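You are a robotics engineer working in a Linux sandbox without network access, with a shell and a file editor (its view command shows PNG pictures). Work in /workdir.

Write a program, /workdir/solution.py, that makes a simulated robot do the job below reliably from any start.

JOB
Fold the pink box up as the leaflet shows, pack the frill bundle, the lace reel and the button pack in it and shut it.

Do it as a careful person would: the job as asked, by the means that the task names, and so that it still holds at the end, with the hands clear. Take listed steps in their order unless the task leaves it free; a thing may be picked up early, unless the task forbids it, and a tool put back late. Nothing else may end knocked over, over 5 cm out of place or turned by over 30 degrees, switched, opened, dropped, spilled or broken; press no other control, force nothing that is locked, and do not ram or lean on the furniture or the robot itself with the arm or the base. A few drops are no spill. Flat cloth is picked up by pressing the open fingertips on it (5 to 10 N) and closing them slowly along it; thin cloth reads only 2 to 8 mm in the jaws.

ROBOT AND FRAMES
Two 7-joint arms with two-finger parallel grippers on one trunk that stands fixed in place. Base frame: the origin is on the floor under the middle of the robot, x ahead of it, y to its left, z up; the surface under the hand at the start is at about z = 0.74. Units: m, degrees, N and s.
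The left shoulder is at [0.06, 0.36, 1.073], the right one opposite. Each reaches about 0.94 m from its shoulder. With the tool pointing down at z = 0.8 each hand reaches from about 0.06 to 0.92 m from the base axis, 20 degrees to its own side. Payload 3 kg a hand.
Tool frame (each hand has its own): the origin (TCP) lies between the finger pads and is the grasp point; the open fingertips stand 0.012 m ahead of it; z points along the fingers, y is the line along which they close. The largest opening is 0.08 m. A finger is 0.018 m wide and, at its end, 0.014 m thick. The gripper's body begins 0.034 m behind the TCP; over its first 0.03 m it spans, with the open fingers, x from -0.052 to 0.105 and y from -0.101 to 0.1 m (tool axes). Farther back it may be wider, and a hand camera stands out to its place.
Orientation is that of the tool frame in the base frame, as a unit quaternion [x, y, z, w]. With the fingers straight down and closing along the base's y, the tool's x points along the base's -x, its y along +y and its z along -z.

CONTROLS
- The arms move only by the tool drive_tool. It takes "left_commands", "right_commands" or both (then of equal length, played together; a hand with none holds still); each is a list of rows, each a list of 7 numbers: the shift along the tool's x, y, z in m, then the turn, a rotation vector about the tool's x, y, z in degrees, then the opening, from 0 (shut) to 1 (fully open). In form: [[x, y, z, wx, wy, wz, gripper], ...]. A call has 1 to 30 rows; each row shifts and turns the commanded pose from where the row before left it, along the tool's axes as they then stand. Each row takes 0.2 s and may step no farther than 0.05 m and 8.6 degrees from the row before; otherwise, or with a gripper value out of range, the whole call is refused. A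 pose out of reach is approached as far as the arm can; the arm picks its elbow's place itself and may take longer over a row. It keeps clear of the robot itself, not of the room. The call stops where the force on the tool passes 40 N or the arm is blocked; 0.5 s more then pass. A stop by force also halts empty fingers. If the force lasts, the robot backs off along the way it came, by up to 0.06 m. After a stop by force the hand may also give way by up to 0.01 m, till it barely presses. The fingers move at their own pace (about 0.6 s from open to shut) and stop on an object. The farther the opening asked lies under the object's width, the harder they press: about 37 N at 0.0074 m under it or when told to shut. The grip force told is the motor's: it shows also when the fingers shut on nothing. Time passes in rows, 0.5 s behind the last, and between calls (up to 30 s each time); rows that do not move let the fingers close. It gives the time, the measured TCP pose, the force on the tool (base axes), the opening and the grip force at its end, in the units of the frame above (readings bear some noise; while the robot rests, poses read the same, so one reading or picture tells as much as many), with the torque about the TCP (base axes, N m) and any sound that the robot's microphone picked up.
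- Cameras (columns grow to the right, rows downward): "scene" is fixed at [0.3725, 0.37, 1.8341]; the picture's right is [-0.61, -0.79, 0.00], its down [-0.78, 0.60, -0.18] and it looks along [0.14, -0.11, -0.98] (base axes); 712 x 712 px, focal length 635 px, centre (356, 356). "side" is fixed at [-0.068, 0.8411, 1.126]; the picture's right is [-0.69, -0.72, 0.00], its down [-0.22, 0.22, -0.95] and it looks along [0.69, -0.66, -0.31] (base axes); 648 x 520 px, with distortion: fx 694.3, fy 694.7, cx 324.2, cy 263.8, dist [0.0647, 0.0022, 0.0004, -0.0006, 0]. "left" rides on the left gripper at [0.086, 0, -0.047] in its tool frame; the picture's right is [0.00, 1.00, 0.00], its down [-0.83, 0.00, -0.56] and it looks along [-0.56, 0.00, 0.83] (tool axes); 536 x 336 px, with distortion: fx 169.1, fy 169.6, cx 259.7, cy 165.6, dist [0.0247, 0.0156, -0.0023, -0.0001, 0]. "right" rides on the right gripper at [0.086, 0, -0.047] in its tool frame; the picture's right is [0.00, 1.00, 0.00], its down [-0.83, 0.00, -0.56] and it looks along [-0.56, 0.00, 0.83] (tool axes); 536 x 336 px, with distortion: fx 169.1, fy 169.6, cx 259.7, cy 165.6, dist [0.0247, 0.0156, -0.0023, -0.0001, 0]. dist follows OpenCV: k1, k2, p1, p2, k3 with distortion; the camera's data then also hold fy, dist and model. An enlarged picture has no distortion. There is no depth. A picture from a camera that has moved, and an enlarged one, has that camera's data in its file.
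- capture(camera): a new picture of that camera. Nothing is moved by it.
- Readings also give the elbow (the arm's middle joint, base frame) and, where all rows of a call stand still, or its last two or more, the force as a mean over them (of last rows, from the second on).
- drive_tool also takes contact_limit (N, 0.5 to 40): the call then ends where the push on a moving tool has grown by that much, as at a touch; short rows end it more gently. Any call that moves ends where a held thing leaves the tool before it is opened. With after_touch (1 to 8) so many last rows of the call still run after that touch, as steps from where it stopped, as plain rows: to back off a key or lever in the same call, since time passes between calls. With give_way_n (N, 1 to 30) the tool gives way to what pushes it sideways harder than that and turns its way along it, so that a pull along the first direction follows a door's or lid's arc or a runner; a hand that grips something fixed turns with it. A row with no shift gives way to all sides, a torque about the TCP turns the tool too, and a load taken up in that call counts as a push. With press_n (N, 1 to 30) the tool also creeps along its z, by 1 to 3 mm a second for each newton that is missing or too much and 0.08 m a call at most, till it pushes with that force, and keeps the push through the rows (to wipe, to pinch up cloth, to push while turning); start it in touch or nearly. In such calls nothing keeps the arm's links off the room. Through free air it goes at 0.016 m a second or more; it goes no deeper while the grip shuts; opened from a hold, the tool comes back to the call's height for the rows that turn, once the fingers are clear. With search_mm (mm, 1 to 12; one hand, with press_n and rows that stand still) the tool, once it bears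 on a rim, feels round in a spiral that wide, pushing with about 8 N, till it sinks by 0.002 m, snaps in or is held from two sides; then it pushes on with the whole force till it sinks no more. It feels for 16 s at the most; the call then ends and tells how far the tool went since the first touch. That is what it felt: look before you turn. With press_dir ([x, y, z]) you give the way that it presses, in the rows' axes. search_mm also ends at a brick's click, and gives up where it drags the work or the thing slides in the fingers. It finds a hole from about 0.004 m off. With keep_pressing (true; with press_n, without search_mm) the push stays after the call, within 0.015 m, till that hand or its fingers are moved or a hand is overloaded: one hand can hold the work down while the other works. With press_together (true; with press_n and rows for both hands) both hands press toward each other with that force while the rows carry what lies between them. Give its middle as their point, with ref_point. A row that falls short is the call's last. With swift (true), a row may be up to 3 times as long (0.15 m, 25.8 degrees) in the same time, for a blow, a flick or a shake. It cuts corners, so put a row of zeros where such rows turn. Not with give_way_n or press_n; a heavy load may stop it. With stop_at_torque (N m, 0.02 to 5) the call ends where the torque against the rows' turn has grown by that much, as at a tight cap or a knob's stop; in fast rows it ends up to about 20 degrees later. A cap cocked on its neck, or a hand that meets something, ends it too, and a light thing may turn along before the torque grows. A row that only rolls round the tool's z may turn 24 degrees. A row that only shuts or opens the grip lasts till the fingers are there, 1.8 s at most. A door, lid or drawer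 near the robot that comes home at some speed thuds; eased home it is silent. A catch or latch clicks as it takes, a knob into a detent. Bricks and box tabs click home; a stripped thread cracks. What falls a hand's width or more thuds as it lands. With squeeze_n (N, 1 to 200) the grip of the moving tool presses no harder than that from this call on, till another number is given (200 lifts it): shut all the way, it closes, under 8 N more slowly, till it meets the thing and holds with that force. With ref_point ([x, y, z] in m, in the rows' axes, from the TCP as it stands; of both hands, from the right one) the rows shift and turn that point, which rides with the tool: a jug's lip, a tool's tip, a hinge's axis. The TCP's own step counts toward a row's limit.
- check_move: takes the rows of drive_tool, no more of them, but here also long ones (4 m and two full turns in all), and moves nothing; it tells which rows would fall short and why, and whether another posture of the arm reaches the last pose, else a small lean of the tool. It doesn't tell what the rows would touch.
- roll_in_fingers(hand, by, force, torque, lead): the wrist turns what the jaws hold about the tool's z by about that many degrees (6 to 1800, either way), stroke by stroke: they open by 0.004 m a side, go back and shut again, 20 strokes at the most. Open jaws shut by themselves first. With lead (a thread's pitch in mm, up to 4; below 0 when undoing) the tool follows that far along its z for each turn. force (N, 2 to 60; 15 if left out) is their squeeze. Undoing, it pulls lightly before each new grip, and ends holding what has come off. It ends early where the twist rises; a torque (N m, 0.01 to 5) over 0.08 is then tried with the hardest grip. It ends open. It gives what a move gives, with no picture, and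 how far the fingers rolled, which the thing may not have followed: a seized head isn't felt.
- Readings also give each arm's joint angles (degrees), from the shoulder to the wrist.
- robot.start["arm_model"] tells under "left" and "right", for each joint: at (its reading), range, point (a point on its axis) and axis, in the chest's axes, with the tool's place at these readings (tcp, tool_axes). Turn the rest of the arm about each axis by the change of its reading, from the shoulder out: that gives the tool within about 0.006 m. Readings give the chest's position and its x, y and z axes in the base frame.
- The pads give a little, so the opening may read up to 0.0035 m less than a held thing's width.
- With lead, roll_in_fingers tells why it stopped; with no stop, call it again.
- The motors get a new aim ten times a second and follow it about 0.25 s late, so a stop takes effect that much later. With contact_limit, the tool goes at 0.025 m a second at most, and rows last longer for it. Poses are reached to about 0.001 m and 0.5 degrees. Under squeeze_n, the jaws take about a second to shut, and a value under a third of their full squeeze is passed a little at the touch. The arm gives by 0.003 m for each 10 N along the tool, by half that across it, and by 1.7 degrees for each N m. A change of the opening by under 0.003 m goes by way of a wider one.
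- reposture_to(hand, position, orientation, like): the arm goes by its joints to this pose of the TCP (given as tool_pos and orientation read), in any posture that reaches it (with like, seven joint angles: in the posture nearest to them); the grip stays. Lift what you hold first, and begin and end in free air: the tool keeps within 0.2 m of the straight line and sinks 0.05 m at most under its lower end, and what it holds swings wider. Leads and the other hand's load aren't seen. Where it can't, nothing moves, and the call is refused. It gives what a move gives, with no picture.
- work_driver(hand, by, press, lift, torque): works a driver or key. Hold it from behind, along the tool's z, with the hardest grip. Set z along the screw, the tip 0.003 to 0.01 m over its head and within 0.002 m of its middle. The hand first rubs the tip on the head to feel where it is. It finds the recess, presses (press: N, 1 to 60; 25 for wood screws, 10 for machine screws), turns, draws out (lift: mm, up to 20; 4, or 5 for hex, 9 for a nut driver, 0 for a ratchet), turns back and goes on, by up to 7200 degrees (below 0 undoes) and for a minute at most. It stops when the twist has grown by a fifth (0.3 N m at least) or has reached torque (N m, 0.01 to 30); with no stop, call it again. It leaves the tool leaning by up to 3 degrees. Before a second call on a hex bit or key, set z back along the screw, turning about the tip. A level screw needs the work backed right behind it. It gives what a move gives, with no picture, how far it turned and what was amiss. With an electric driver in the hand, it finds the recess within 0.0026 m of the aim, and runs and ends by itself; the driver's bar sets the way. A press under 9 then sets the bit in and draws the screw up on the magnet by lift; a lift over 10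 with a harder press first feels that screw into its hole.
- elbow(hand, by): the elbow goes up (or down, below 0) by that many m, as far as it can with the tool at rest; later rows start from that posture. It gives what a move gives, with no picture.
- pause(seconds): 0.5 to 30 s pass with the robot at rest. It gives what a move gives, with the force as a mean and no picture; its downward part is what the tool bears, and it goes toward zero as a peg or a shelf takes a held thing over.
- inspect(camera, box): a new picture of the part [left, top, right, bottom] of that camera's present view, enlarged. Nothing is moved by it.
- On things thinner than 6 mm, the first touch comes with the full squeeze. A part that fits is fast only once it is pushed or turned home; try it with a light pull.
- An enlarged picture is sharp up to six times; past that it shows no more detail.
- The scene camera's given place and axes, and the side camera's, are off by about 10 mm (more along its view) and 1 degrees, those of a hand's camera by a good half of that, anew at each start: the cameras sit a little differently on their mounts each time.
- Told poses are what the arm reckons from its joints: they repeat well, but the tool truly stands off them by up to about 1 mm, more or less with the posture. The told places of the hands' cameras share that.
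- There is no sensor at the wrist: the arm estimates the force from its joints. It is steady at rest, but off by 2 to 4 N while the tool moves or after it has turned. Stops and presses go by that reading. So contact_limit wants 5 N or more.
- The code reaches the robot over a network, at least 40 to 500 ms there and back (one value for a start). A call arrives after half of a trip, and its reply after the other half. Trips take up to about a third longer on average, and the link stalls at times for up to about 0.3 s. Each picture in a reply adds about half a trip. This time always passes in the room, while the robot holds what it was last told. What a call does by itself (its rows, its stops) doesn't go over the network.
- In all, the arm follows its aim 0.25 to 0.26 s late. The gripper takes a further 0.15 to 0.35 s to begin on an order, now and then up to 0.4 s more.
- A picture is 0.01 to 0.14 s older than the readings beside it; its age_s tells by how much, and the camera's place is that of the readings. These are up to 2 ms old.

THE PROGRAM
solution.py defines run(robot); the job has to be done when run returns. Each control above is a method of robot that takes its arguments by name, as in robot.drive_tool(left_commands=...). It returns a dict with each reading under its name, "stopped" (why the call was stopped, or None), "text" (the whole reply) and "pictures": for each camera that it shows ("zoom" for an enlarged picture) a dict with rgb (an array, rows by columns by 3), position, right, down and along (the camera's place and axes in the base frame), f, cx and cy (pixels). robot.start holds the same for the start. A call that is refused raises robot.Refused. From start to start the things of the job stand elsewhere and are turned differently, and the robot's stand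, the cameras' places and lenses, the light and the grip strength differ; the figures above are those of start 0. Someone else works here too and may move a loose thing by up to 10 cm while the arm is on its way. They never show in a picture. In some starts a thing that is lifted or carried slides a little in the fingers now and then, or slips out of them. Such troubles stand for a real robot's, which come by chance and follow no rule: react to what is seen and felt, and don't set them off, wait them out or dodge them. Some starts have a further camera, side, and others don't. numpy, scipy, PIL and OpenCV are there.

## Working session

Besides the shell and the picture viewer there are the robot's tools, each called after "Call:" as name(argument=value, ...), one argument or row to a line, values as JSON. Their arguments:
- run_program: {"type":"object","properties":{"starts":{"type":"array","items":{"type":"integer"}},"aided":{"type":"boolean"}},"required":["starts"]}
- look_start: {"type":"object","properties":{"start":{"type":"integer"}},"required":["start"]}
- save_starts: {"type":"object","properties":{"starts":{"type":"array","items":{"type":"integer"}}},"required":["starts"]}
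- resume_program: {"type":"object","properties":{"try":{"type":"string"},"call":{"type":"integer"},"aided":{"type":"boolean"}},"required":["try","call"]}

Start 0 reads:
t: 0.0
left_tool_pos: [0.4506, 0.3075, 0.9919]
left_orientation: [0.0, 1.0, 0.0, 0.0]
left_contact_force: [0.0, 0.0, 0.0]
left_wrist_torque: [0.0, 0.0, 0.0]
left_finger_gap: 0.08
left_finger_force: 0.0
left_joint angles: [2.9, -20.4, 4.8, 152.9, 2.3, 47.5, 5.9]
left_elbow: [0.0273, 0.3551, 1.3979]
right_tool_pos: [0.4818, -0.0587, 1.026]
right_orientation: [0.001, 1.0, 0.0, 0.0]
right_contact_force: [0.0, 0.0, 0.0]
right_wrist_torque: [0.0, 0.0, 0.0]
right_finger_gap: 0.08
right_finger_force: 0.1
right_joint angles: [30.3, -2.1, 5.2, 128.0, 0.2, 54.0, 35.5]
right_elbow: [0.1172, -0.318, 1.3919]
chest position: [-0.0001, 0.0001, 1.073]
chest axes: [[1.0, 0.0, 0.0], [0.0, 1.0, 0.0], [0.0, 0.0, 1.0]]
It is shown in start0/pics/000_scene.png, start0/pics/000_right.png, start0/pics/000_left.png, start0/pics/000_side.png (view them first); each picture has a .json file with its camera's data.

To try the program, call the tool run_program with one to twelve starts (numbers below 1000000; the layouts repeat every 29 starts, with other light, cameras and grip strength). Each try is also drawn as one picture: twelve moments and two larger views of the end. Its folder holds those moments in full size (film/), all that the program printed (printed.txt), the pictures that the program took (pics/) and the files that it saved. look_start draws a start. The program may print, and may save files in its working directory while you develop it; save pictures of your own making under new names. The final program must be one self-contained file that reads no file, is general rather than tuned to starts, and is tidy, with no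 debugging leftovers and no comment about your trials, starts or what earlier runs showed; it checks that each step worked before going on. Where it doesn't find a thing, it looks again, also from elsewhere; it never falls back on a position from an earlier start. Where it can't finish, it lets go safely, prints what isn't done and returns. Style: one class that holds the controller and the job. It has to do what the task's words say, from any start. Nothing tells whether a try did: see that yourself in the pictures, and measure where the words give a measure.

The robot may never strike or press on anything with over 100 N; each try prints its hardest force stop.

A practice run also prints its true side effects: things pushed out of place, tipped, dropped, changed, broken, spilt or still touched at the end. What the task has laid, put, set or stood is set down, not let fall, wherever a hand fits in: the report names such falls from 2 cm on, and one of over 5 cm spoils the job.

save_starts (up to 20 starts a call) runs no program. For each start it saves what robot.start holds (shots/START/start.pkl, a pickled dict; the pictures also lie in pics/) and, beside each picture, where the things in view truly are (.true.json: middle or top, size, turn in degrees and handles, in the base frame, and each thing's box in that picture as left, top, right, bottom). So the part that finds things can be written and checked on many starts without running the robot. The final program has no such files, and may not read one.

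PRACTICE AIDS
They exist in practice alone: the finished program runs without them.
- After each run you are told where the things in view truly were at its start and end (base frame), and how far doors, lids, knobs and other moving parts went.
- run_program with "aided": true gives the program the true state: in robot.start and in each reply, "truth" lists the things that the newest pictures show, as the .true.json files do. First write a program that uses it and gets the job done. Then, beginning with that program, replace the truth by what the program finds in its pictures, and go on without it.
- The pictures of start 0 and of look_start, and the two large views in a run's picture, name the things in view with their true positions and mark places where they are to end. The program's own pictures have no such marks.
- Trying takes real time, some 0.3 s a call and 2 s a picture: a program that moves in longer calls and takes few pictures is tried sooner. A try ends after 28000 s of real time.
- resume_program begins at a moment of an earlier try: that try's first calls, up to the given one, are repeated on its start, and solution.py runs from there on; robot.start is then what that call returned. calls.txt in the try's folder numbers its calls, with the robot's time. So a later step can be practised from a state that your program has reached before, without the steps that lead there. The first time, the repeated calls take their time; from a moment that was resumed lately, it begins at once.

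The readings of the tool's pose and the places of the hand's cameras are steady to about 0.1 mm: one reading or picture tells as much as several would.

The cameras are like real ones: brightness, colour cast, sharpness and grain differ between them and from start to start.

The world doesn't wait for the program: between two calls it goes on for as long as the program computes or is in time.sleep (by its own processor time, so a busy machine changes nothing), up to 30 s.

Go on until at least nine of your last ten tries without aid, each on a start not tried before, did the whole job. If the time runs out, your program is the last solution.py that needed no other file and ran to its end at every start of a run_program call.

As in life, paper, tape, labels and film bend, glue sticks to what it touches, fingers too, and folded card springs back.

```bash
cd /workdir; ls -laR . | head -50; cat start0/pics/*.json; nproc; free -g; python3 -c "import sys, numpy, scipy, cv2, PIL; print(sys.version, numpy.__version__, scipy.__version__, cv2.__version__)"
```

```text
.:
total 16
drwxr-xr-x  4 agent agent 4096 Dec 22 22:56 .
drwxr-xr-x 22 root  root  4096 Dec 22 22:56 ..
drwxr-xr-x  2 agent agent 4096 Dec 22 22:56 pics
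drwxr-xr-x  3 agent agent 4096 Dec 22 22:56 start0

./pics:
total 8
drwxr-xr-x 2 agent agent 4096 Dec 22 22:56 .
drwxr-xr-x 4 agent agent 4096 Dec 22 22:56 ..

./start0:
total 12
drwxr-xr-x 3 agent agent 4096 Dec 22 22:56 .
drwxr-xr-x 4 agent agent 4096 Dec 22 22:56 ..
drwxr-xr-x 2 agent agent 4096 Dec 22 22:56 pics

./start0/pics:
total 1716
drwxr-xr-x 2 agent agent   4096 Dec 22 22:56 .
drwxr-xr-x 3 agent agent   4096 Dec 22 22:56 ..
-rw-r--r-- 1 agent agent    271 Jan  1  1970 000_left.json
-rw-r--r-- 1 agent agent 230244 Jan  1  1970 000_left.png
-rw-r--r-- 1 agent agent    277 Jan  1  1970 000_right.json
-rw-r--r-- 1 agent agent 284705 Jan  1  1970 000_right.png
-rw-r--r-- 1 agent agent    196 Jan  1  1970 000_scene.json
-rw-r--r-- 1 agent agent 748752 Jan  1  1970 000_scene.png
-rw-r--r-- 1 agent agent    275 Jan  1  1970 000_side.json
-rw-r--r-- 1 agent agent 461632 Jan  1  1970 000_side.png
{"position": [0.3669, 0.3082, 1.0388], "right": [-0.0009, 1.0, -0.0006], "down": [0.8267, 0.001, 0.5625], "along": [0.5625, 0.0, -0.8267], "f": 169.1, "cx": 259.7, "cy": 165.6, "fy": 169.6, "dist": [0.0247, 0.0156, -0.0023, -0.0001, 0], "model": "radial", "age_s": 0.027}{"position": [0.3962, -0.0586, 1.0734], "right": [0.0005, 1.0, -0.0007], "down": [0.8263, -0.0001, 0.5632], "along": [0.5632, -0.0008, -0.8263], "f": 169.1, "cx": 259.7, "cy": 165.6, "fy": 169.6, "dist": [0.0247, 0.0156, -0.0023, -0.0001, 0], "model": "radial", "age_s": 0.043}{"position": [0.3725, 0.37, 1.8341], "right": [-0.6124, -0.7906, 0.0], "down": [-0.7778, 0.6025, -0.1791], "along": [0.1416, -0.1097, -0.9838], "f": 635.4, "cx": 356.0, "cy": 356.0, "age_s": 0.04}{"position": [-0.068, 0.8411, 1.126], "right": [-0.6929, -0.7211, 0.0], "down": [-0.2242, 0.2155, -0.9504], "along": [0.6853, -0.6585, -0.311], "f":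 694.3, "cx": 324.2, "cy": 263.8, "fy": 694.7, "dist": [0.0647, 0.0022, 0.0004, -0.0006, 0], "model": "radial", "age_s": 0.053}2
               total        used        free      shared  buff/cache   available
Mem:               3           0           3           0           0           3
Swap:              0           0           0
3.13.15 (main, Aug  5 2026, 12:25:43) [GCC 15.3.0] 2.3.5 1.16.1 4.12.0
```

View /workdir/start0/pics/000_scene.png

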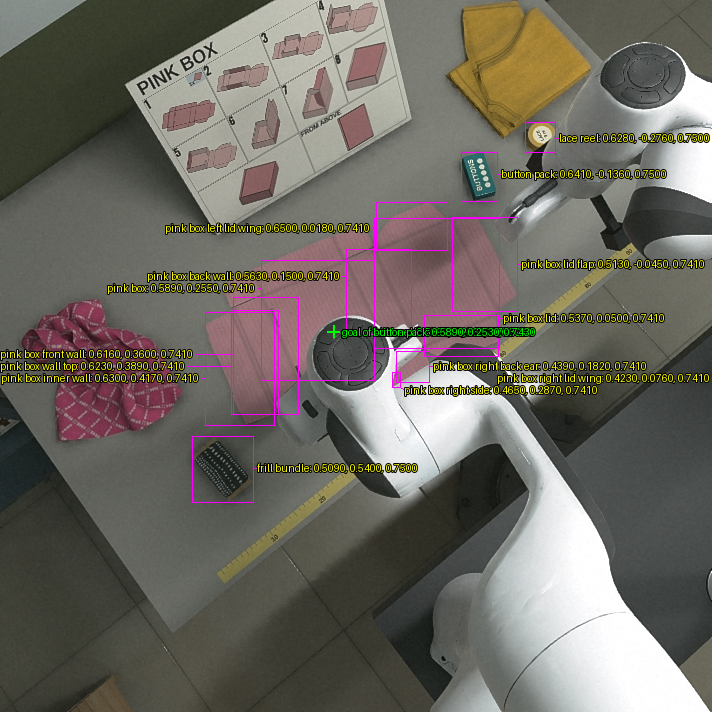

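View /workdir/start0/pics/000_side.png

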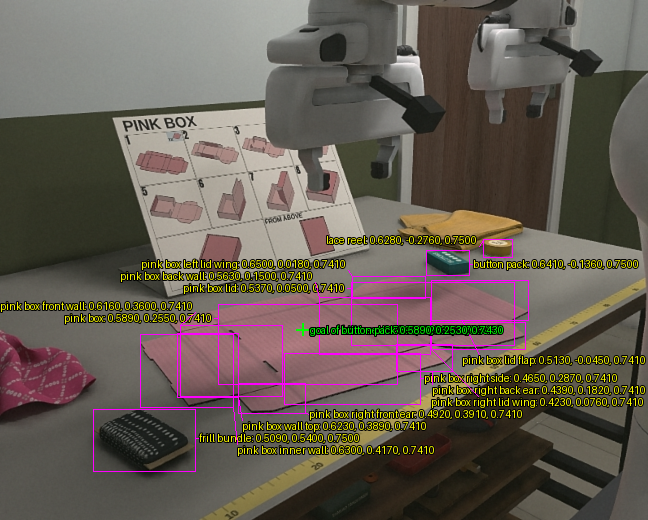

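View /workdir/start0/pics/000_left.png

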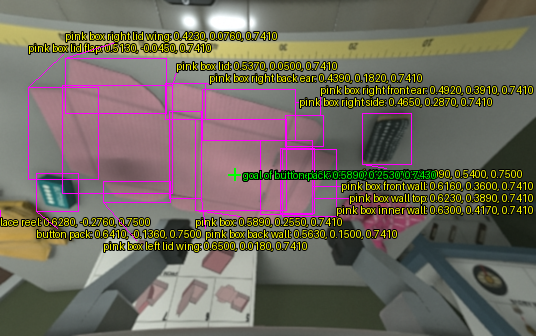

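View /workdir/start0/pics/000_right.png

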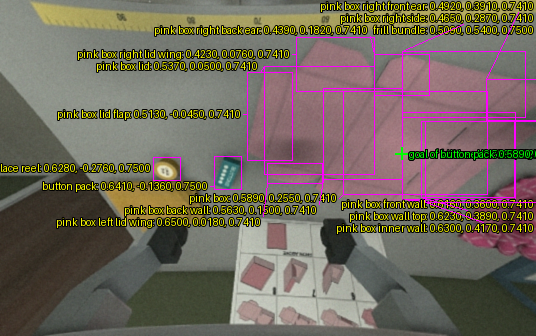

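Call:
save_starts(
  starts=[0,1,2,3,4,5,6,7,8,9,10,11,12,13,14,15,16,17,18,19],
)

```text
shots/0: start.pkl, pics/000_scene.true.json, pics/000_right.true.json, pics/000_left.true.json, pics/000_side.true.json
shots/1: start.pkl, pics/000_scene.true.json, pics/000_right.true.json, pics/000_left.true.json, pics/000_side.true.json
shots/2: start.pkl, pics/000_scene.true.json, pics/000_right.true.json, pics/000_left.true.json, pics/000_side.true.json
shots/3: start.pkl, pics/000_scene.true.json, pics/000_right.true.json, pics/000_left.true.json, pics/000_side.true.json
shots/4: start.pkl, pics/000_scene.true.json, pics/000_right.true.json, pics/000_left.true.json, pics/000_side.true.json
shots/5: start.pkl, pics/000_scene.true.json, pics/000_right.true.json, pics/000_left.true.json, pics/000_side.true.json
shots/6: start.pkl, pics/000_scene.true.json, pics/000_right.true.json, pics/000_left.true.json, pics/000_side.true.json
shots/7: start.pkl, pics/000_scene.true.json, pics/000_right.true.json, pics/000_left.true.json, pics/000_side.true.json
shots/8: start.pkl, pics/000_scene.true.json, pics/000_right.true.json, pics/000_left.true.json, pics/000_side.true.json
shots/9: start.pkl, pics/000_scene.true.json, pics/000_right.true.json, pics/000_left.true.json, pics/000_side.true.json
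shots/10: start.pkl, pics/000_scene.true.json, pics/000_right.true.json, pics/000_left.true.json, pics/000_side.true.json
shots/11: start.pkl, pics/000_scene.true.json, pics/000_right.true.json, pics/000_left.true.json, pics/000_side.true.json
shots/12: start.pkl, pics/000_scene.true.json, pics/000_right.true.json, pics/000_left.true.json, pics/000_side.true.json
shots/13: start.pkl, pics/000_scene.true.json, pics/000_right.true.json, pics/000_left.true.json, pics/000_side.true.json
shots/14: start.pkl, pics/000_scene.true.json, pics/000_right.true.json, pics/000_left.true.json, pics/000_side.true.json
shots/15: start.pkl, pics/000_scene.true.json, pics/000_right.true.json, pics/000_left.true.json, pics/000_side.true.json
shots/16: start.pkl, pics/000_scene.true.json, pics/000_right.true.json, pics/000_left.true.json, pics/000_side.true.json
shots/17: start.pkl, pics/000_scene.true.json, pics/000_right.true.json, pics/000_left.true.json, pics/000_side.true.json
shots/18: start.pkl, pics/000_scene.true.json, pics/000_right.true.json, pics/000_left.true.json, pics/000_side.true.json
shots/19: start.pkl, pics/000_scene.true.json, pics/000_right.true.json, pics/000_left.true.json, pics/000_side.true.json
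```

Call:
save_starts(
  starts=[20,21,22,23,24,25,26,27,28],
)

```text
shots/20: start.pkl, pics/000_scene.true.json, pics/000_right.true.json, pics/000_left.true.json, pics/000_side.true.json
shots/21: start.pkl, pics/000_scene.true.json, pics/000_right.true.json, pics/000_left.true.json, pics/000_side.true.json
shots/22: start.pkl, pics/000_scene.true.json, pics/000_right.true.json, pics/000_left.true.json, pics/000_side.true.json
shots/23: start.pkl, pics/000_scene.true.json, pics/000_right.true.json, pics/000_left.true.json, pics/000_side.true.json
shots/24: start.pkl, pics/000_scene.true.json, pics/000_right.true.json, pics/000_left.true.json, pics/000_side.true.json
shots/25: start.pkl, pics/000_scene.true.json, pics/000_right.true.json, pics/000_left.true.json, pics/000_side.true.json
shots/26: start.pkl, pics/000_scene.true.json, pics/000_right.true.json, pics/000_left.true.json, pics/000_side.true.json
shots/27: start.pkl, pics/000_scene.true.json, pics/000_right.true.json, pics/000_left.true.json, pics/000_side.true.json
shots/28: start.pkl, pics/000_scene.true.json, pics/000_right.true.json, pics/000_left.true.json, pics/000_side.true.json
```

```bash
cd /workdir; ls shots/0 shots/0/pics; cat shots/0/pics/000_scene.true.json; python3 -c "
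import pickle
d=pickle.load(open('shots/0/start.pkl','rb'))
for k,v in d.items():
    if k=='pictures':
        for c,p in v.items(): print(c,{a:(b if a!='rgb' else b.shape) for a,b in p.items()})
    else: print(k,repr(v))
"
```

```text
shots/0:
pics
start.pkl

shots/0/pics:
000_left.json
000_left.png
000_left.true.json
000_right.json
000_right.png
000_right.true.json
000_scene.json
000_scene.png
000_scene.true.json
000_side.json
000_side.png
000_side.true.json
{"time_s": 0.0, "things": [{"name": "pink box", "centre": [0.589, 0.255, 0.741], "size": [0.203, 0.163, 0.003], "yaw": 166.0, "tilt": 0, "foot_top_z": [0.74, 0.743], "box": [261, 260, 374, 380]}, {"name": "frill bundle", "centre": [0.509, 0.54, 0.75], "size": [0.1, 0.052, 0.02], "yaw": -177.0, "tilt": 0, "foot_top_z": [0.74, 0.76], "box": [192, 436, 253, 502]}, {"name": "pink box inside", "top": [0.589, 0.253, 0.743], "size": [0.176, 0.126], "yaw": 166.0}, {"name": "lace reel", "centre": [0.628, -0.276, 0.75], "size": [0.052, 0.052, 0.02], "yaw": -14.0, "tilt": 0, "foot_top_z": [0.74, 0.76], "box": [525, 122, 555, 152]}, {"name": "button pack", "centre": [0.641, -0.136, 0.75], "size": [0.08, 0.04, 0.02], "yaw": -23.0, "tilt": 0, "foot_top_z": [0.74, 0.76], "box": [461, 152, 497, 201]}, {"name": "pink box right side", "centre": [0.465, 0.287, 0.741], "moves": "turns", "axis": [0.25, 0.97, 0.0], "pivot": [0.491, 0.28, 0.741], "now": 0.0, "shut_open": [90.0, 0.0], "box": [392, 372, 400, 387]}, {"name": "pink box right front ear", "centre": [0.492, 0.391, 0.741], "handles": [[0.501, 0.412, 0.741]], "moves": "turns", "axis": [0.97, -0.25, 0.0], "pivot": [0.484, 0.363, 0.741], "now": -0.0, "shut_open": [90.0, 0.0]}, {"name": "pink box right back ear", "centre": [0.439, 0.182, 0.741], "handles": [[0.437, 0.159, 0.741]],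 "moves": "turns", "axis": [-0.97, 0.25, 0.0], "pivot": [0.445, 0.211, 0.741], "now": 0.0, "shut_open": [90.0, 0.0], "box": [396, 351, 429, 382]}, {"name": "pink box lid flap", "centre": [0.513, -0.045, 0.741], "handles": [[0.509, -0.06, 0.741]], "moves": "turns", "axis": [-0.97, 0.25, 0.0], "pivot": [0.518, -0.024, 0.741], "now": 0.0, "shut_open": [90.0, 0.0], "box": [452, 217, 517, 311]}, {"name": "pink box front wall", "centre": [0.616, 0.36, 0.741], "moves": "turns", "axis": [0.97, -0.25, 0.0], "pivot": [0.609, 0.334, 0.741], "now": -0.0, "shut_open": [90.0, 0.0], "box": [233, 297, 298, 414]}, {"name": "pink box lid", "centre": [0.537, 0.05, 0.741], "moves": "turns", "axis": [-0.97, 0.25, 0.0], "pivot": [0.556, 0.125, 0.741], "now": 0.0, "shut_open": [90.0, 0.0], "box": [374, 218, 499, 348]}, {"name": "pink box wall top", "centre": [0.623, 0.389, 0.741], "moves": "turns", "axis": [0.97, -0.25, 0.0], "pivot": [0.622, 0.386, 0.741], "now": -0.0, "shut_open": [90.0, 0.0], "box": [231, 310, 278, 414]}, {"name": "pink box back wall", "centre": [0.563, 0.15, 0.741], "moves": "turns", "axis": [-0.97, 0.25, 0.0], "pivot": [0.569, 0.176, 0.741], "now": -0.0, "shut_open": [90.0, 0.0], "box": [346, 249, 411, 334]}, {"name": "pink box right lid wing", "centre": [0.423, 0.076, 0.741], "handles": [[0.403, 0.068, 0.741]], "moves": "turns", "axis": [0.25, 0.97, 0.0], "pivot": [0.443, 0.074, 0.741], "now": 0.0, "shut_open": [90.0, 0.0], "box": [424, 315, 498, 356]}, {"name": "pink box inner wall", "centre": [0.63, 0.417, 0.741], "handles": [[0.635, 0.435, 0.741]], "moves": "turns", "axis": [0.97, -0.25, 0.0], "pivot": [0.624, 0.392, 0.741], "now": -0.0, "shut_open": [90.0, 0.0], "box": [205, 312, 274, 425]}, {"name": "pink box left lid wing", "centre": [0.65, 0.018, 0.741], "handles":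 [[0.663, 0.002, 0.741]], "moves": "turns", "axis": [-0.25, -0.97, 0.0], "pivot": [0.631, 0.026, 0.741], "now": 0.0, "shut_open": [90.0, 0.0], "box": [376, 202, 447, 250]}]}stopped None
text 't: 0.0\nleft_tool_pos: [0.4506, 0.3075, 0.9919]\nleft_orientation: [0.0, 1.0, 0.0, 0.0]\nleft_contact_force: [0.0, 0.0, 0.0]\nleft_wrist_torque: [0.0, 0.0, 0.0]\nleft_finger_gap: 0.08\nleft_finger_force: 0.0\nleft_joint angles: [2.9, -20.4, 4.8, 152.9, 2.3, 47.5, 5.9]\nleft_elbow: [0.0273, 0.3551, 1.3979]\nright_tool_pos: [0.4818, -0.0587, 1.026]\nright_orientation: [0.001, 1.0, 0.0, 0.0]\nright_contact_force: [0.0, 0.0, 0.0]\nright_wrist_torque: [0.0, 0.0, 0.0]\nright_finger_gap: 0.08\nright_finger_force: 0.1\nright_joint angles: [30.3, -2.1, 5.2, 128.0, 0.2, 54.0, 35.5]\nright_elbow: [0.1172, -0.318, 1.3919]\nchest position: [-0.0001, 0.0001, 1.073]\nchest axes: [[1.0, 0.0, 0.0], [0.0, 1.0, 0.0], [0.0, 0.0, 1.0]]'
t 0.0
left_tool_pos [0.4506, 0.3075, 0.9919]
left_orientation [0.0, 1.0, 0.0, 0.0]
left_contact_force [0.0, 0.0, 0.0]
left_wrist_torque [0.0, 0.0, 0.0]
left_finger_gap 0.08
left_finger_force 0.0
left_joint angles [2.9, -20.4, 4.8, 152.9, 2.3, 47.5, 5.9]
left_elbow [0.0273, 0.3551, 1.3979]
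right_tool_pos [0.4818, -0.0587, 1.026]
right_orientation [0.001, 1.0, 0.0, 0.0]
right_contact_force [0.0, 0.0, 0.0]
right_wrist_torque [0.0, 0.0, 0.0]
right_finger_gap 0.08
right_finger_force 0.1
right_joint angles [30.3, -2.1, 5.2, 128.0, 0.2, 54.0, 35.5]
right_elbow [0.1172, -0.318, 1.3919]
chest position [-0.0001, 0.0001, 1.073]
chest axes [[1.0, 0.0, 0.0], [0.0, 1.0, 0.0], [0.0, 0.0, 1.0]]
scene {'position': array([0.3725, 0.37  , 1.8341]), 'right': array([-0.6124, -0.7906,  0.    ]), 'down': array([-0.7778,  0.6025, -0.1791]), 'along': array([ 0.1416, -0.1097, -0.9838]), 'f': 635.4, 'cx': 356.0, 'cy': 356.0, 'age_s': 0.04, 'rgb': (712, 712, 3)}
right {'position': array([ 0.3962, -0.0586,  1.0734]), 'right': array([ 5.e-04,  1.e+00, -7.e-04]), 'down': array([ 8.263e-01, -1.000e-04,  5.632e-01]), 'along': array([ 5.632e-01, -8.000e-04, -8.263e-01]), 'f': 169.1, 'cx': 259.7, 'cy': 165.6, 'fy': 169.6, 'dist': array([ 0.0247,  0.0156, -0.0023, -0.0001,  0.    ]), 'model': 'radial', 'age_s': 0.043, 'rgb': (336, 536, 3)}
left {'position': array([0.3669, 0.3082, 1.0388]), 'right': array([-9.e-04,  1.e+00, -6.e-04]), 'down': array([0.8267, 0.001 , 0.5625]), 'along': array([ 0.5625,  0.    , -0.8267]), 'f': 169.1, 'cx': 259.7, 'cy': 165.6, 'fy': 169.6, 'dist': array([ 0.0247,  0.0156, -0.0023, -0.0001,  0.    ]), 'model': 'radial', 'age_s': 0.027, 'rgb': (336, 536, 3)}
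side {'position': array([-0.068 ,  0.8411,  1.126 ]), 'right': array([-0.6929, -0.7211,  0.    ]), 'down': array([-0.2242,  0.2155, -0.9504]), 'along': array([ 0.6853, -0.6585, -0.311 ]), 'f': 694.3, 'cx': 324.2, 'cy': 263.8, 'fy': 694.7, 'dist': array([ 0.0647,  0.0022,  0.0004, -0.0006,  0.    ]), 'model': 'radial', 'age_s': 0.053, 'rgb': (520, 648, 3)}
arm_model {'left': {'at': [2.91, -20.35, 4.83, 152.86, 2.28, 47.47, 5.9], 'range': [[-164.0, 164.0], [-99.0, 99.0], [-164.0, 164.0], [6.0, 174.0], [-164.0, 164.0], [-33.0, 179.0], [-209.0, 119.0]], 'point': [[0.06, 0.36, 0.0], [0.06, 0.36, 0.0], [-0.0498, 0.3656, 0.2963], [0.0269, 0.3547, 0.3249], [0.3634, 0.3167, 0.1259], [0.3634, 0.3167, 0.1259], [0.4508, 0.3076, 0.0189]], 'axis': [[0.0, 0.0, -1.0], [0.0507, 0.9987, 0.0], [0.3474, -0.0176, -0.9376], [0.1294, 0.9912, 0.0293], [-0.7328, 0.0757, 0.6762], [0.1028, 0.9947, 0.0001], [0.0004, -0.0001, 1.0]], 'slides': [False, False, False, False, False, False, False], 'tcp': [0.4508, 0.3076, -0.0811], 'tool_axes': [[-1.0, 0.0, 0.0004], [0.0, 1.0, 0.0001], [-0.0004, 0.0001, -1.0]]}, 'right': {'at': [30.26, -2.05, 5.25, 128.02, 0.21, 54.02, 35.46], 'range': [[-164.0, 164.0], [-99.0, 99.0], [-164.0, 164.0], [6.0, 174.0], [-164.0, 164.0], [-33.0, 179.0], [-209.0, 119.0]], 'point': [[0.06, -0.36, 0.0], [0.06, -0.36, 0.0], [0.0502, -0.3657, 0.3158], [0.1173, -0.3178, 0.3187], [0.4101, -0.1096, 0.16], [0.4101, -0.1096, 0.16], [0.4819, -0.0587, 0.053]], 'axis': [[0.0, 0.0, 1.0], [-0.5039, 0.8638, 0.0], [-0.0309, -0.0181, 0.9994], [-0.5807, 0.8141, -0.0033], [0.66, 0.4684, -0.5874], [-0.579, 0.8153, -0.0003], [0.0004, -0.0002, -1.0]], 'slides': [False, False, False, False, False, False, False], 'tcp': [0.4819, -0.0587, -0.047], 'tool_axes': [[-1.0, 0.0013, -0.0004], [0.0013, 1.0, -0.0002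], [0.0004, -0.0002, -1.0]]}}
```

```bash
cd /workdir; mkdir -p w; cat > w/mont.py <<'E'
import pickle, numpy as np, cv2, json
from PIL import Image
ims=[]
for s in range(29):
    d=pickle.load(open(f'shots/{s}/start.pkl','rb'))
    im=d['pictures']['scene']['rgb']
    print(s, {c:p['rgb'].shape[:2] for c,p in d['pictures'].items()}, np.round(d['pictures']['scene']['position'],2), d['pictures']['scene']['f'], d['left_tool_pos'], d['right_tool_pos'], d['chest position'], d['pictures']['left']['f'])
    im=cv2.resize(im,(500,500),interpolation=cv2.INTER_AREA).copy()
    cv2.putText(im,str(s),(10,40),0,1.3,(255,255,0),3)
    ims.append(im)
while len(ims)%12: ims.append(np.zeros_like(ims[0]))
for k in range(len(ims)//12):
    Image.fromarray(np.vstack([np.hstack(ims[k*12+r*4:k*12+r*4+4]) for r in range(3)])).save(f'w/m{k}.png')
for s in range(29):
    T={}
    for c in ['scene','left','right','side']:
        try:
            for t in json.load(open(f'shots/{s}/pics/000_{c}.true.json'))['things']: T[t['name']]=t
        except FileNotFoundError: pass
    print(s,[(n,t.get('centre',t.get('top')),t['size'],t['yaw']) for n,t in sorted(T.items()) if 'size' in t])
E
python3 w/mont.py
```

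```text
0 {'scene': (712, 712), 'right': (336, 536), 'left': (336, 536), 'side': (520, 648)} [0.37 0.37 1.83] 635.4 [0.4506, 0.3075, 0.9919] [0.4818, -0.0587, 1.026] [-0.0001, 0.0001, 1.073] 169.1
1 {'scene': (712, 712), 'right': (336, 536), 'left': (336, 536), 'side': (520, 648)} [ 0.25 -0.15  1.83] 631.0 [0.6019, 0.2291, 0.984] [0.6007, -0.3017, 1.0707] [0.0, 0.0001, 1.0729] 169.1
2 {'scene': (712, 712), 'right': (336, 536), 'left': (336, 536), 'side': (520, 648)} [ 0.4  -0.12  1.86] 619.8 [0.5611, 0.2482, 1.0558] [0.5087, -0.1712, 0.9761] [0.0001, 0.0, 1.0729] 169.1
3 {'scene': (712, 712), 'right': (336, 536), 'left': (336, 536), 'side': (520, 648)} [ 0.67 -0.1   2.21] 863.7 [0.5938, 0.2041, 1.0203] [0.5733, -0.2237, 1.06] [-0.0001, -0.0002, 1.073] 169.1
4 {'scene': (712, 712), 'right': (336, 536), 'left': (336, 536), 'side': (520, 648)} [ 0.07 -0.01  2.16] 870.6 [0.5105, 0.3337, 1.0433] [0.6623, -0.1761, 1.0588] [-0.0, -0.0001, 1.0731] 169.1
5 {'scene': (712, 712), 'right': (336, 536), 'left': (336, 536), 'side': (520, 648)} [0.35 0.07 1.79] 635.6 [0.567, 0.402, 0.9778] [0.5157, -0.1071, 0.9897] [0.0001, -0.0, 1.073] 169.1
6 {'scene': (712, 712), 'right': (336, 536), 'left': (336, 536), 'side': (520, 648)} [ 0.36 -0.03  1.83] 657.8 [0.5055, 0.1666, 1.0404] [0.5796, -0.3066, 1.0313] [-0.0001, -0.0002, 1.073] 169.1
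7 {'scene': (712, 712), 'right': (336, 536), 'left': (336, 536), 'side': (520, 648)} [ 0.15 -0.28  2.18] 886.4 [0.5746, 0.1527, 1.069] [0.472, -0.2571, 1.0394] [0.0, 0.0, 1.0731] 169.1
8 {'scene': (712, 712), 'right': (336, 536), 'left': (336, 536), 'side': (520, 648)} [ 0.09 -0.1   1.75] 793.1 [0.5316, 0.2543, 1.0225] [0.5472, -0.1841, 1.0289] [-0.0, -0.0, 1.0732] 169.1
9 {'scene': (712, 712), 'right': (336, 536), 'left': (336, 536), 'side': (520, 648)} [0.38 0.29 1.8 ] 645.2 [0.504, 0.3065, 1.0032] [0.534, -0.1765, 1.0486] [-0.0, 0.0, 1.073] 169.1
10 {'scene': (712, 712), 'right': (336, 536), 'left': (336, 536), 'side': (520, 648)} [ 0.32 -0.25  1.82] 540.3 [0.6722, 0.1073, 1.0795] [0.4418, -0.2981, 1.0415] [-0.0, 0.0001, 1.073] 169.1
11 {'scene': (712, 712), 'right': (336, 536), 'left': (336, 536), 'side': (520, 648)} [ 0.28 -0.19  1.8 ] 522.5 [0.4649, 0.2358, 1.0578] [0.5179, -0.1796, 1.0337] [0.0001, 0.0001, 1.0732] 169.1
12 {'scene': (712, 712), 'right': (336, 536), 'left': (336, 536), 'side': (520, 648)} [0.17 0.03 1.75] 691.6 [0.5014, 0.2892, 1.0022] [0.5866, -0.184, 0.99] [0.0004, 0.0, 1.073] 169.1
13 {'scene': (712, 712), 'right': (336, 536), 'left': (336, 536), 'side': (520, 648)} [0.2  0.06 1.81] 615.1 [0.6365, 0.2553, 1.034] [0.5466, -0.2263, 0.9903] [0.0001, 0.0001, 1.073] 169.1
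14 {'scene': (712, 712), 'right': (336, 536), 'left': (336, 536), 'side': (520, 648)} [0.78 0.05 1.84] 531.1 [0.6005, 0.2161, 1.0748] [0.4933, -0.2114, 1.0584] [-0.0, 0.0, 1.0729] 169.1
15 {'scene': (712, 712), 'right': (336, 536), 'left': (336, 536), 'side': (520, 648)} [ 0.19 -0.32  1.82] 914.4 [0.6653, 0.0076, 1.0179] [0.4565, -0.4144, 1.0334] [-0.0, 0.0002, 1.0729] 169.1
16 {'scene': (712, 712), 'right': (336, 536), 'left': (336, 536), 'side': (520, 648)} [ 0.29 -0.06  1.85] 560.6 [0.5879, 0.2895, 1.0431] [0.607, -0.2207, 0.9906] [0.0001, -0.0, 1.0731] 169.1
17 {'scene': (712, 712), 'right': (336, 536), 'left': (336, 536), 'side': (520, 648)} [0.21 0.02 2.22] 840.5 [0.5722, 0.2745, 1.05] [0.5644, -0.2969, 0.9803] [0.0001, -0.0001, 1.0729] 169.1
18 {'scene': (712, 712), 'right': (336, 536), 'left': (336, 536), 'side': (520, 648)} [0.14 0.06 1.78] 627.4 [0.6618, 0.1527, 1.024] [0.4292, -0.3007, 0.9883] [-0.0, 0.0001, 1.0729] 169.1
19 {'scene': (712, 712), 'right': (336, 536), 'left': (336, 536), 'side': (520, 648)} [0.12 0.05 1.83] 552.0 [0.5467, 0.2916, 0.9747] [0.526, -0.2522, 1.0743] [-0.0001, 0.0, 1.0731] 169.1
20 {'scene': (712, 712), 'right': (336, 536), 'left': (336, 536), 'side': (520, 648)} [0.08 0.05 1.73] 649.7 [0.6245, 0.2703, 0.9816] [0.5106, -0.1303, 0.9853] [-0.0001, 0.0001, 1.0729] 169.1
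21 {'scene': (712, 712), 'right': (336, 536), 'left': (336, 536), 'side': (520, 648)} [0.75 0.14 1.77] 549.7 [0.4932, 0.2063, 0.9761] [0.5666, -0.2095, 0.9801] [-0.0001, 0.0, 1.0732] 169.1
22 {'scene': (712, 712), 'right': (336, 536), 'left': (336, 536), 'side': (520, 648)} [ 0.68 -0.07  2.16] 978.1 [0.5628, 0.1711, 0.9813] [0.6215, -0.257, 1.0151] [-0.0, -0.0, 1.073] 169.1
23 {'scene': (712, 712), 'right': (336, 536), 'left': (336, 536), 'side': (520, 648)} [0.69 0.03 2.16] 799.2 [0.606, 0.209, 0.9846] [0.5491, -0.1853, 1.0513] [0.0, -0.0001, 1.0729] 169.1
24 {'scene': (712, 712), 'right': (336, 536), 'left': (336, 536), 'side': (520, 648)} [ 0.36 -0.13  1.75] 597.2 [0.5731, 0.2457, 1.0651] [0.5094, -0.1341, 1.0384] [0.0, -0.0, 1.073] 169.1
25 {'scene': (712, 712), 'right': (336, 536), 'left': (336, 536), 'side': (520, 648)} [0.5  0.32 1.81] 583.7 [0.5251, 0.1577, 1.0333] [0.5829, -0.3203, 1.029] [-0.0, -0.0001, 1.073] 169.1
26 {'scene': (712, 712), 'right': (336, 536), 'left': (336, 536), 'side': (520, 648)} [ 0.68 -0.13  2.17] 828.3 [0.5377, 0.1908, 1.0398] [0.5269, -0.1875, 1.052] [0.0, -0.0, 1.0728] 169.1
27 {'scene': (712, 712), 'right': (336, 536), 'left': (336, 536), 'side': (520, 648)} [ 0.12 -0.09  1.8 ] 579.6 [0.5392, 0.0979, 1.0712] [0.5665, -0.37, 1.0451] [0.0001, -0.0, 1.0731] 169.1
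28 {'scene': (712, 712), 'right': (336, 536), 'left': (336, 536), 'side': (520, 648)} [0.03 0.07 1.74] 609.8 [0.5138, 0.2943, 1.0347] [0.5179, -0.0909, 0.9931] [0.0, -0.0, 1.0731] 169.1
0 [('button pack', [0.641, -0.136, 0.75], [0.08, 0.04, 0.02], -23.0), ('frill bundle', [0.509, 0.54, 0.75], [0.1, 0.052, 0.02], -177.0), ('lace reel', [0.628, -0.276, 0.75], [0.052, 0.052, 0.02], -14.0), ('pink box', [0.589, 0.255, 0.741], [0.203, 0.163, 0.003], 166.0), ('pink box inside', [0.589, 0.253, 0.743], [0.176, 0.126], 166.0)]
1 [('box leaflet', [0.867, 0.087, 0.873], [0.42, 0.193, 0.265], -92.0), ('button pack', [0.606, -0.362, 0.75], [0.08, 0.04, 0.02], -61.0), ('frill bundle', [0.434, 0.408, 0.75], [0.1, 0.052, 0.02], 158.0), ('lace reel', [0.454, -0.42, 0.75], [0.052, 0.052, 0.02], -168.0), ('pink box', [0.589, 0.149, 0.741], [0.203, 0.163, 0.003], 172.0), ('pink box inside', [0.589, 0.148, 0.743], [0.176, 0.126], 172.0)]
2 [('button pack', [0.633, -0.432, 0.75], [0.08, 0.04, 0.02], -31.0), ('frill bundle', [0.584, 0.382, 0.75], [0.1, 0.052, 0.02], -86.0), ('lace reel', [0.452, -0.215, 0.75], [0.052, 0.052, 0.02], 50.0), ('pink box', [0.623, 0.076, 0.741], [0.203, 0.163, 0.003], -167.0), ('pink box inside', [0.623, 0.074, 0.743], [0.176, 0.126], -167.0)]
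3 [('button pack', [0.524, -0.302, 0.75], [0.08, 0.04, 0.02], 101.0), ('frill bundle', [0.517, 0.48, 0.75], [0.1, 0.052, 0.02], 144.0), ('lace reel', [0.446, -0.406, 0.75], [0.052, 0.052, 0.02], 121.0), ('pink box', [0.549, 0.118, 0.741], [0.203, 0.163, 0.003], 178.0), ('pink box inside', [0.549, 0.116, 0.743], [0.176, 0.126], 178.0)]
4 [('box leaflet', [0.817, 0.024, 0.873], [0.42, 0.193, 0.265], -90.0), ('button pack', [0.488, -0.236, 0.75], [0.08, 0.04, 0.02], 142.0), ('frill bundle', [0.49, 0.57, 0.75], [0.1, 0.052, 0.02], -129.0), ('lace reel', [0.389, -0.344, 0.75], [0.052, 0.052, 0.02], 78.0), ('pink box', [0.536, 0.17, 0.741], [0.203, 0.163, 0.003], 180.0), ('pink box inside', [0.536, 0.168, 0.743], [0.176, 0.126], 180.0)]
5 [('button pack', [0.609, -0.188, 0.75], [0.08, 0.04, 0.02], -98.0), ('frill bundle', [0.463, 0.423, 0.75], [0.1, 0.052, 0.02], -59.0), ('lace reel', [0.442, -0.303, 0.75], [0.052, 0.052, 0.02], 168.0), ('pink box', [0.501, 0.164, 0.741], [0.203, 0.163, 0.003], 175.0), ('pink box inside', [0.501, 0.162, 0.743], [0.176, 0.126], 175.0)]
6 [('button pack', [0.737, -0.233, 0.75], [0.08, 0.04, 0.02], -60.0), ('frill bundle', [0.505, 0.394, 0.75], [0.1, 0.052, 0.02], -36.0), ('lace reel', [0.683, -0.401, 0.75], [0.052, 0.052, 0.02], -22.0), ('pink box', [0.583, 0.063, 0.741], [0.203, 0.163, 0.003], 159.0), ('pink box inside', [0.582, 0.061, 0.743], [0.176, 0.126], 159.0)]
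7 [('button pack', [0.427, -0.512, 0.75], [0.08, 0.04, 0.02], 110.0), ('frill bundle', [0.475, 0.329, 0.75], [0.1, 0.052, 0.02], -22.0), ('lace reel', [0.471, -0.384, 0.75], [0.052, 0.052, 0.02], 48.0), ('pink box', [0.57, 0.013, 0.741], [0.203, 0.163, 0.003], -178.0), ('pink box inside', [0.57, 0.012, 0.743], [0.176, 0.126], -178.0)]
8 [('box leaflet', [0.774, 0.105, 0.873], [0.42, 0.193, 0.265], -82.0), ('button pack', [0.334, -0.263, 0.75], [0.08, 0.04, 0.02], 169.0), ('frill bundle', [0.57, 0.399, 0.75], [0.1, 0.052, 0.02], 8.0), ('lace reel', [0.532, -0.313, 0.75], [0.052, 0.052, 0.02], 151.0), ('pink box', [0.456, 0.122, 0.741], [0.203, 0.163, 0.003], -170.0), ('pink box inside', [0.456, 0.121, 0.743], [0.176, 0.126], -170.0)]
9 [('button pack', [0.643, -0.34, 0.75], [0.08, 0.04, 0.02], -81.0), ('frill bundle', [0.526, 0.456, 0.75], [0.1, 0.052, 0.02], -107.0), ('lace reel', [0.509, -0.227, 0.75], [0.052, 0.052, 0.02], 30.0), ('pink box', [0.565, 0.156, 0.741], [0.203, 0.163, 0.003], 149.0), ('pink box inside', [0.564, 0.155, 0.743], [0.176, 0.126], 149.0)]
10 [('button pack', [0.507, -0.533, 0.75], [0.08, 0.04, 0.02], -63.0), ('frill bundle', [0.607, 0.262, 0.75], [0.1, 0.052, 0.02], -134.0), ('lace reel', [0.665, -0.52, 0.75], [0.052, 0.052, 0.02], 109.0), ('pink box', [0.682, 0.025, 0.741], [0.203, 0.163, 0.003], 173.0), ('pink box inside', [0.682, 0.023, 0.743], [0.176, 0.126], 173.0)]
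11 [('button pack', [0.677, -0.449, 0.75], [0.08, 0.04, 0.02], 93.0), ('frill bundle', [0.491, 0.358, 0.75], [0.1, 0.052, 0.02], 25.0), ('lace reel', [0.527, -0.444, 0.75], [0.052, 0.052, 0.02], -95.0), ('pink box', [0.634, 0.146, 0.741], [0.203, 0.163, 0.003], 168.0), ('pink box inside', [0.634, 0.145, 0.743], [0.176, 0.126], 168.0)]
12 [('button pack', [0.411, -0.267, 0.75], [0.08, 0.04, 0.02], -13.0), ('frill bundle', [0.369, 0.333, 0.75], [0.1, 0.052, 0.02], -104.0), ('lace reel', [0.513, -0.315, 0.75], [0.052, 0.052, 0.02], 19.0), ('pink box', [0.527, 0.117, 0.741], [0.203, 0.163, 0.003], -179.0), ('pink box inside', [0.527, 0.115, 0.743], [0.176, 0.126], -179.0)]
13 [('button pack', [0.434, -0.367, 0.75], [0.08, 0.04, 0.02], 140.0), ('frill bundle', [0.342, 0.371, 0.75], [0.1, 0.052, 0.02], -108.0), ('lace reel', [0.342, -0.343, 0.75], [0.052, 0.052, 0.02], 171.0), ('pink box', [0.474, 0.097, 0.741], [0.203, 0.163, 0.003], 170.0), ('pink box inside', [0.474, 0.095, 0.743], [0.176, 0.126], 170.0)]
14 [('button pack', [0.593, -0.42, 0.75], [0.08, 0.04, 0.02], -153.0), ('frill bundle', [0.549, 0.468, 0.75], [0.1, 0.052, 0.02], 12.0), ('lace reel', [0.625, -0.324, 0.75], [0.052, 0.052, 0.02], 126.0), ('pink box', [0.583, 0.102, 0.741], [0.203, 0.163, 0.003], 167.0), ('pink box inside', [0.583, 0.1, 0.743], [0.176, 0.126], 167.0)]
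15 [('box leaflet', [0.815, -0.066, 0.873], [0.42, 0.193, 0.265], -103.0), ('button pack', [0.4, -0.47, 0.75], [0.08, 0.04, 0.02], -50.0), ('frill bundle', [0.507, 0.34, 0.75], [0.1, 0.052, 0.02], 96.0), ('lace reel', [0.499, -0.544, 0.75], [0.052, 0.052, 0.02], -15.0), ('pink box', [0.461, -0.08, 0.741], [0.203, 0.163, 0.003], 24.0), ('pink box inside', [0.461, -0.078, 0.743], [0.176, 0.126], 24.0)]
16 [('button pack', [0.568, -0.343, 0.75], [0.08, 0.04, 0.02], 8.0), ('frill bundle', [0.424, 0.434, 0.75], [0.1, 0.052, 0.02], -172.0), ('lace reel', [0.445, -0.236, 0.75], [0.052, 0.052, 0.02], -70.0), ('pink box', [0.584, 0.206, 0.741], [0.203, 0.163, 0.003], -171.0), ('pink box inside', [0.584, 0.204, 0.743], [0.176, 0.126], -171.0)]
17 [('button pack', [0.352, -0.351, 0.75], [0.08, 0.04, 0.02], 75.0), ('frill bundle', [0.465, 0.439, 0.75], [0.1, 0.052, 0.02], -7.0), ('lace reel', [0.533, -0.47, 0.75], [0.052, 0.052, 0.02], 80.0), ('pink box', [0.494, 0.089, 0.741], [0.203, 0.163, 0.003], -175.0), ('pink box inside', [0.494, 0.087, 0.743], [0.176, 0.126], -175.0)]
18 [('box leaflet', [0.805, -0.058, 0.873], [0.42, 0.193, 0.265], -88.0), ('button pack', [0.475, -0.49, 0.75], [0.08, 0.04, 0.02], 67.0), ('frill bundle', [0.479, 0.272, 0.75], [0.1, 0.052, 0.02], 77.0), ('lace reel', [0.3, -0.32, 0.75], [0.052, 0.052, 0.02], -24.0), ('pink box', [0.415, 0.022, 0.741], [0.203, 0.163, 0.003], -157.0), ('pink box inside', [0.416, 0.021, 0.743], [0.176, 0.126], -157.0)]
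19 [('button pack', [0.489, -0.382, 0.75], [0.08, 0.04, 0.02], -95.0), ('frill bundle', [0.58, 0.538, 0.75], [0.1, 0.052, 0.02], 65.0), ('lace reel', [0.603, -0.418, 0.75], [0.052, 0.052, 0.02], -146.0), ('pink box', [0.558, 0.111, 0.741], [0.203, 0.163, 0.003], -160.0), ('pink box inside', [0.559, 0.11, 0.743], [0.176, 0.126], -160.0)]
20 [('box leaflet', [0.744, 0.097, 0.873], [0.42, 0.193, 0.265], -86.0), ('button pack', [0.466, -0.29, 0.75], [0.08, 0.04, 0.02], 88.0), ('frill bundle', [0.494, 0.364, 0.75], [0.1, 0.052, 0.02], 103.0), ('lace reel', [0.596, -0.277, 0.75], [0.052, 0.052, 0.02], -36.0), ('pink box', [0.426, 0.13, 0.741], [0.203, 0.163, 0.003], -160.0), ('pink box inside', [0.427, 0.129, 0.743], [0.176, 0.126], -160.0)]
21 [('button pack', [0.554, -0.369, 0.75], [0.08, 0.04, 0.02], 131.0), ('frill bundle', [0.563, 0.357, 0.75], [0.1, 0.052, 0.02], 154.0), ('lace reel', [0.699, -0.279, 0.75], [0.052, 0.052, 0.02], -126.0), ('pink box', [0.508, 0.06, 0.741], [0.203, 0.163, 0.003], -173.0), ('pink box inside', [0.508, 0.058, 0.743], [0.176, 0.126], -173.0)]
22 [('button pack', [0.553, -0.329, 0.75], [0.08, 0.04, 0.02], 120.0), ('frill bundle', [0.516, 0.363, 0.75], [0.1, 0.052, 0.02], -89.0), ('lace reel', [0.42, -0.374, 0.75], [0.052, 0.052, 0.02], -76.0), ('pink box', [0.518, 0.087, 0.741], [0.203, 0.163, 0.003], -173.0), ('pink box inside', [0.518, 0.085, 0.743], [0.176, 0.126], -173.0)]
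23 [('box leaflet', [0.806, 0.107, 0.873], [0.42, 0.193, 0.265], -85.0), ('button pack', [0.568, -0.331, 0.75], [0.08, 0.04, 0.02], 93.0), ('frill bundle', [0.502, 0.461, 0.75], [0.1, 0.052, 0.02], 171.0), ('lace reel', [0.406, -0.344, 0.75], [0.052, 0.052, 0.02], 88.0), ('pink box', [0.513, 0.079, 0.741], [0.203, 0.163, 0.003], -178.0), ('pink box inside', [0.513, 0.077, 0.743], [0.176, 0.126], -178.0)]
24 [('button pack', [0.477, -0.159, 0.75], [0.08, 0.04, 0.02], 102.0), ('frill bundle', [0.477, 0.345, 0.75], [0.1, 0.052, 0.02], 23.0), ('lace reel', [0.698, -0.28, 0.75], [0.052, 0.052, 0.02], 150.0), ('pink box', [0.599, 0.122, 0.741], [0.203, 0.163, 0.003], -162.0), ('pink box inside', [0.599, 0.12, 0.743], [0.176, 0.126], -162.0)]
25 [('button pack', [0.493, -0.326, 0.75], [0.08, 0.04, 0.02], -15.0), ('frill bundle', [0.619, 0.407, 0.75], [0.1, 0.052, 0.02], -171.0), ('lace reel', [0.651, -0.43, 0.75], [0.052, 0.052, 0.02], 176.0), ('pink box', [0.686, 0.084, 0.741], [0.203, 0.163, 0.003], 170.0), ('pink box inside', [0.685, 0.083, 0.743], [0.176, 0.126], 170.0)]
26 [('button pack', [0.457, -0.342, 0.75], [0.08, 0.04, 0.02], -90.0), ('frill bundle', [0.602, 0.291, 0.75], [0.1, 0.052, 0.02], -176.0), ('lace reel', [0.659, -0.253, 0.75], [0.052, 0.052, 0.02], -88.0), ('pink box', [0.462, 0.058, 0.741], [0.203, 0.163, 0.003], -169.0), ('pink box inside', [0.463, 0.057, 0.743], [0.176, 0.126], -169.0)]
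27 [('button pack', [0.497, -0.494, 0.75], [0.08, 0.04, 0.02], 128.0), ('frill bundle', [0.519, 0.344, 0.75], [0.1, 0.052, 0.02], -41.0), ('lace reel', [0.522, -0.373, 0.75], [0.052, 0.052, 0.02], 35.0), ('pink box', [0.474, 0.026, 0.741], [0.203, 0.163, 0.003], -162.0), ('pink box inside', [0.475, 0.024, 0.743], [0.176, 0.126], -162.0)]
28 [('button pack', [0.317, -0.103, 0.75], [0.08, 0.04, 0.02], -152.0), ('frill bundle', [0.444, 0.42, 0.75], [0.1, 0.052, 0.02], 11.0), ('lace reel', [0.365, -0.267, 0.75], [0.052, 0.052, 0.02], -53.0), ('pink box', [0.511, 0.177, 0.741], [0.203, 0.163, 0.003], -168.0), ('pink box inside', [0.511, 0.175, 0.743], [0.176, 0.126], -168.0)]
```

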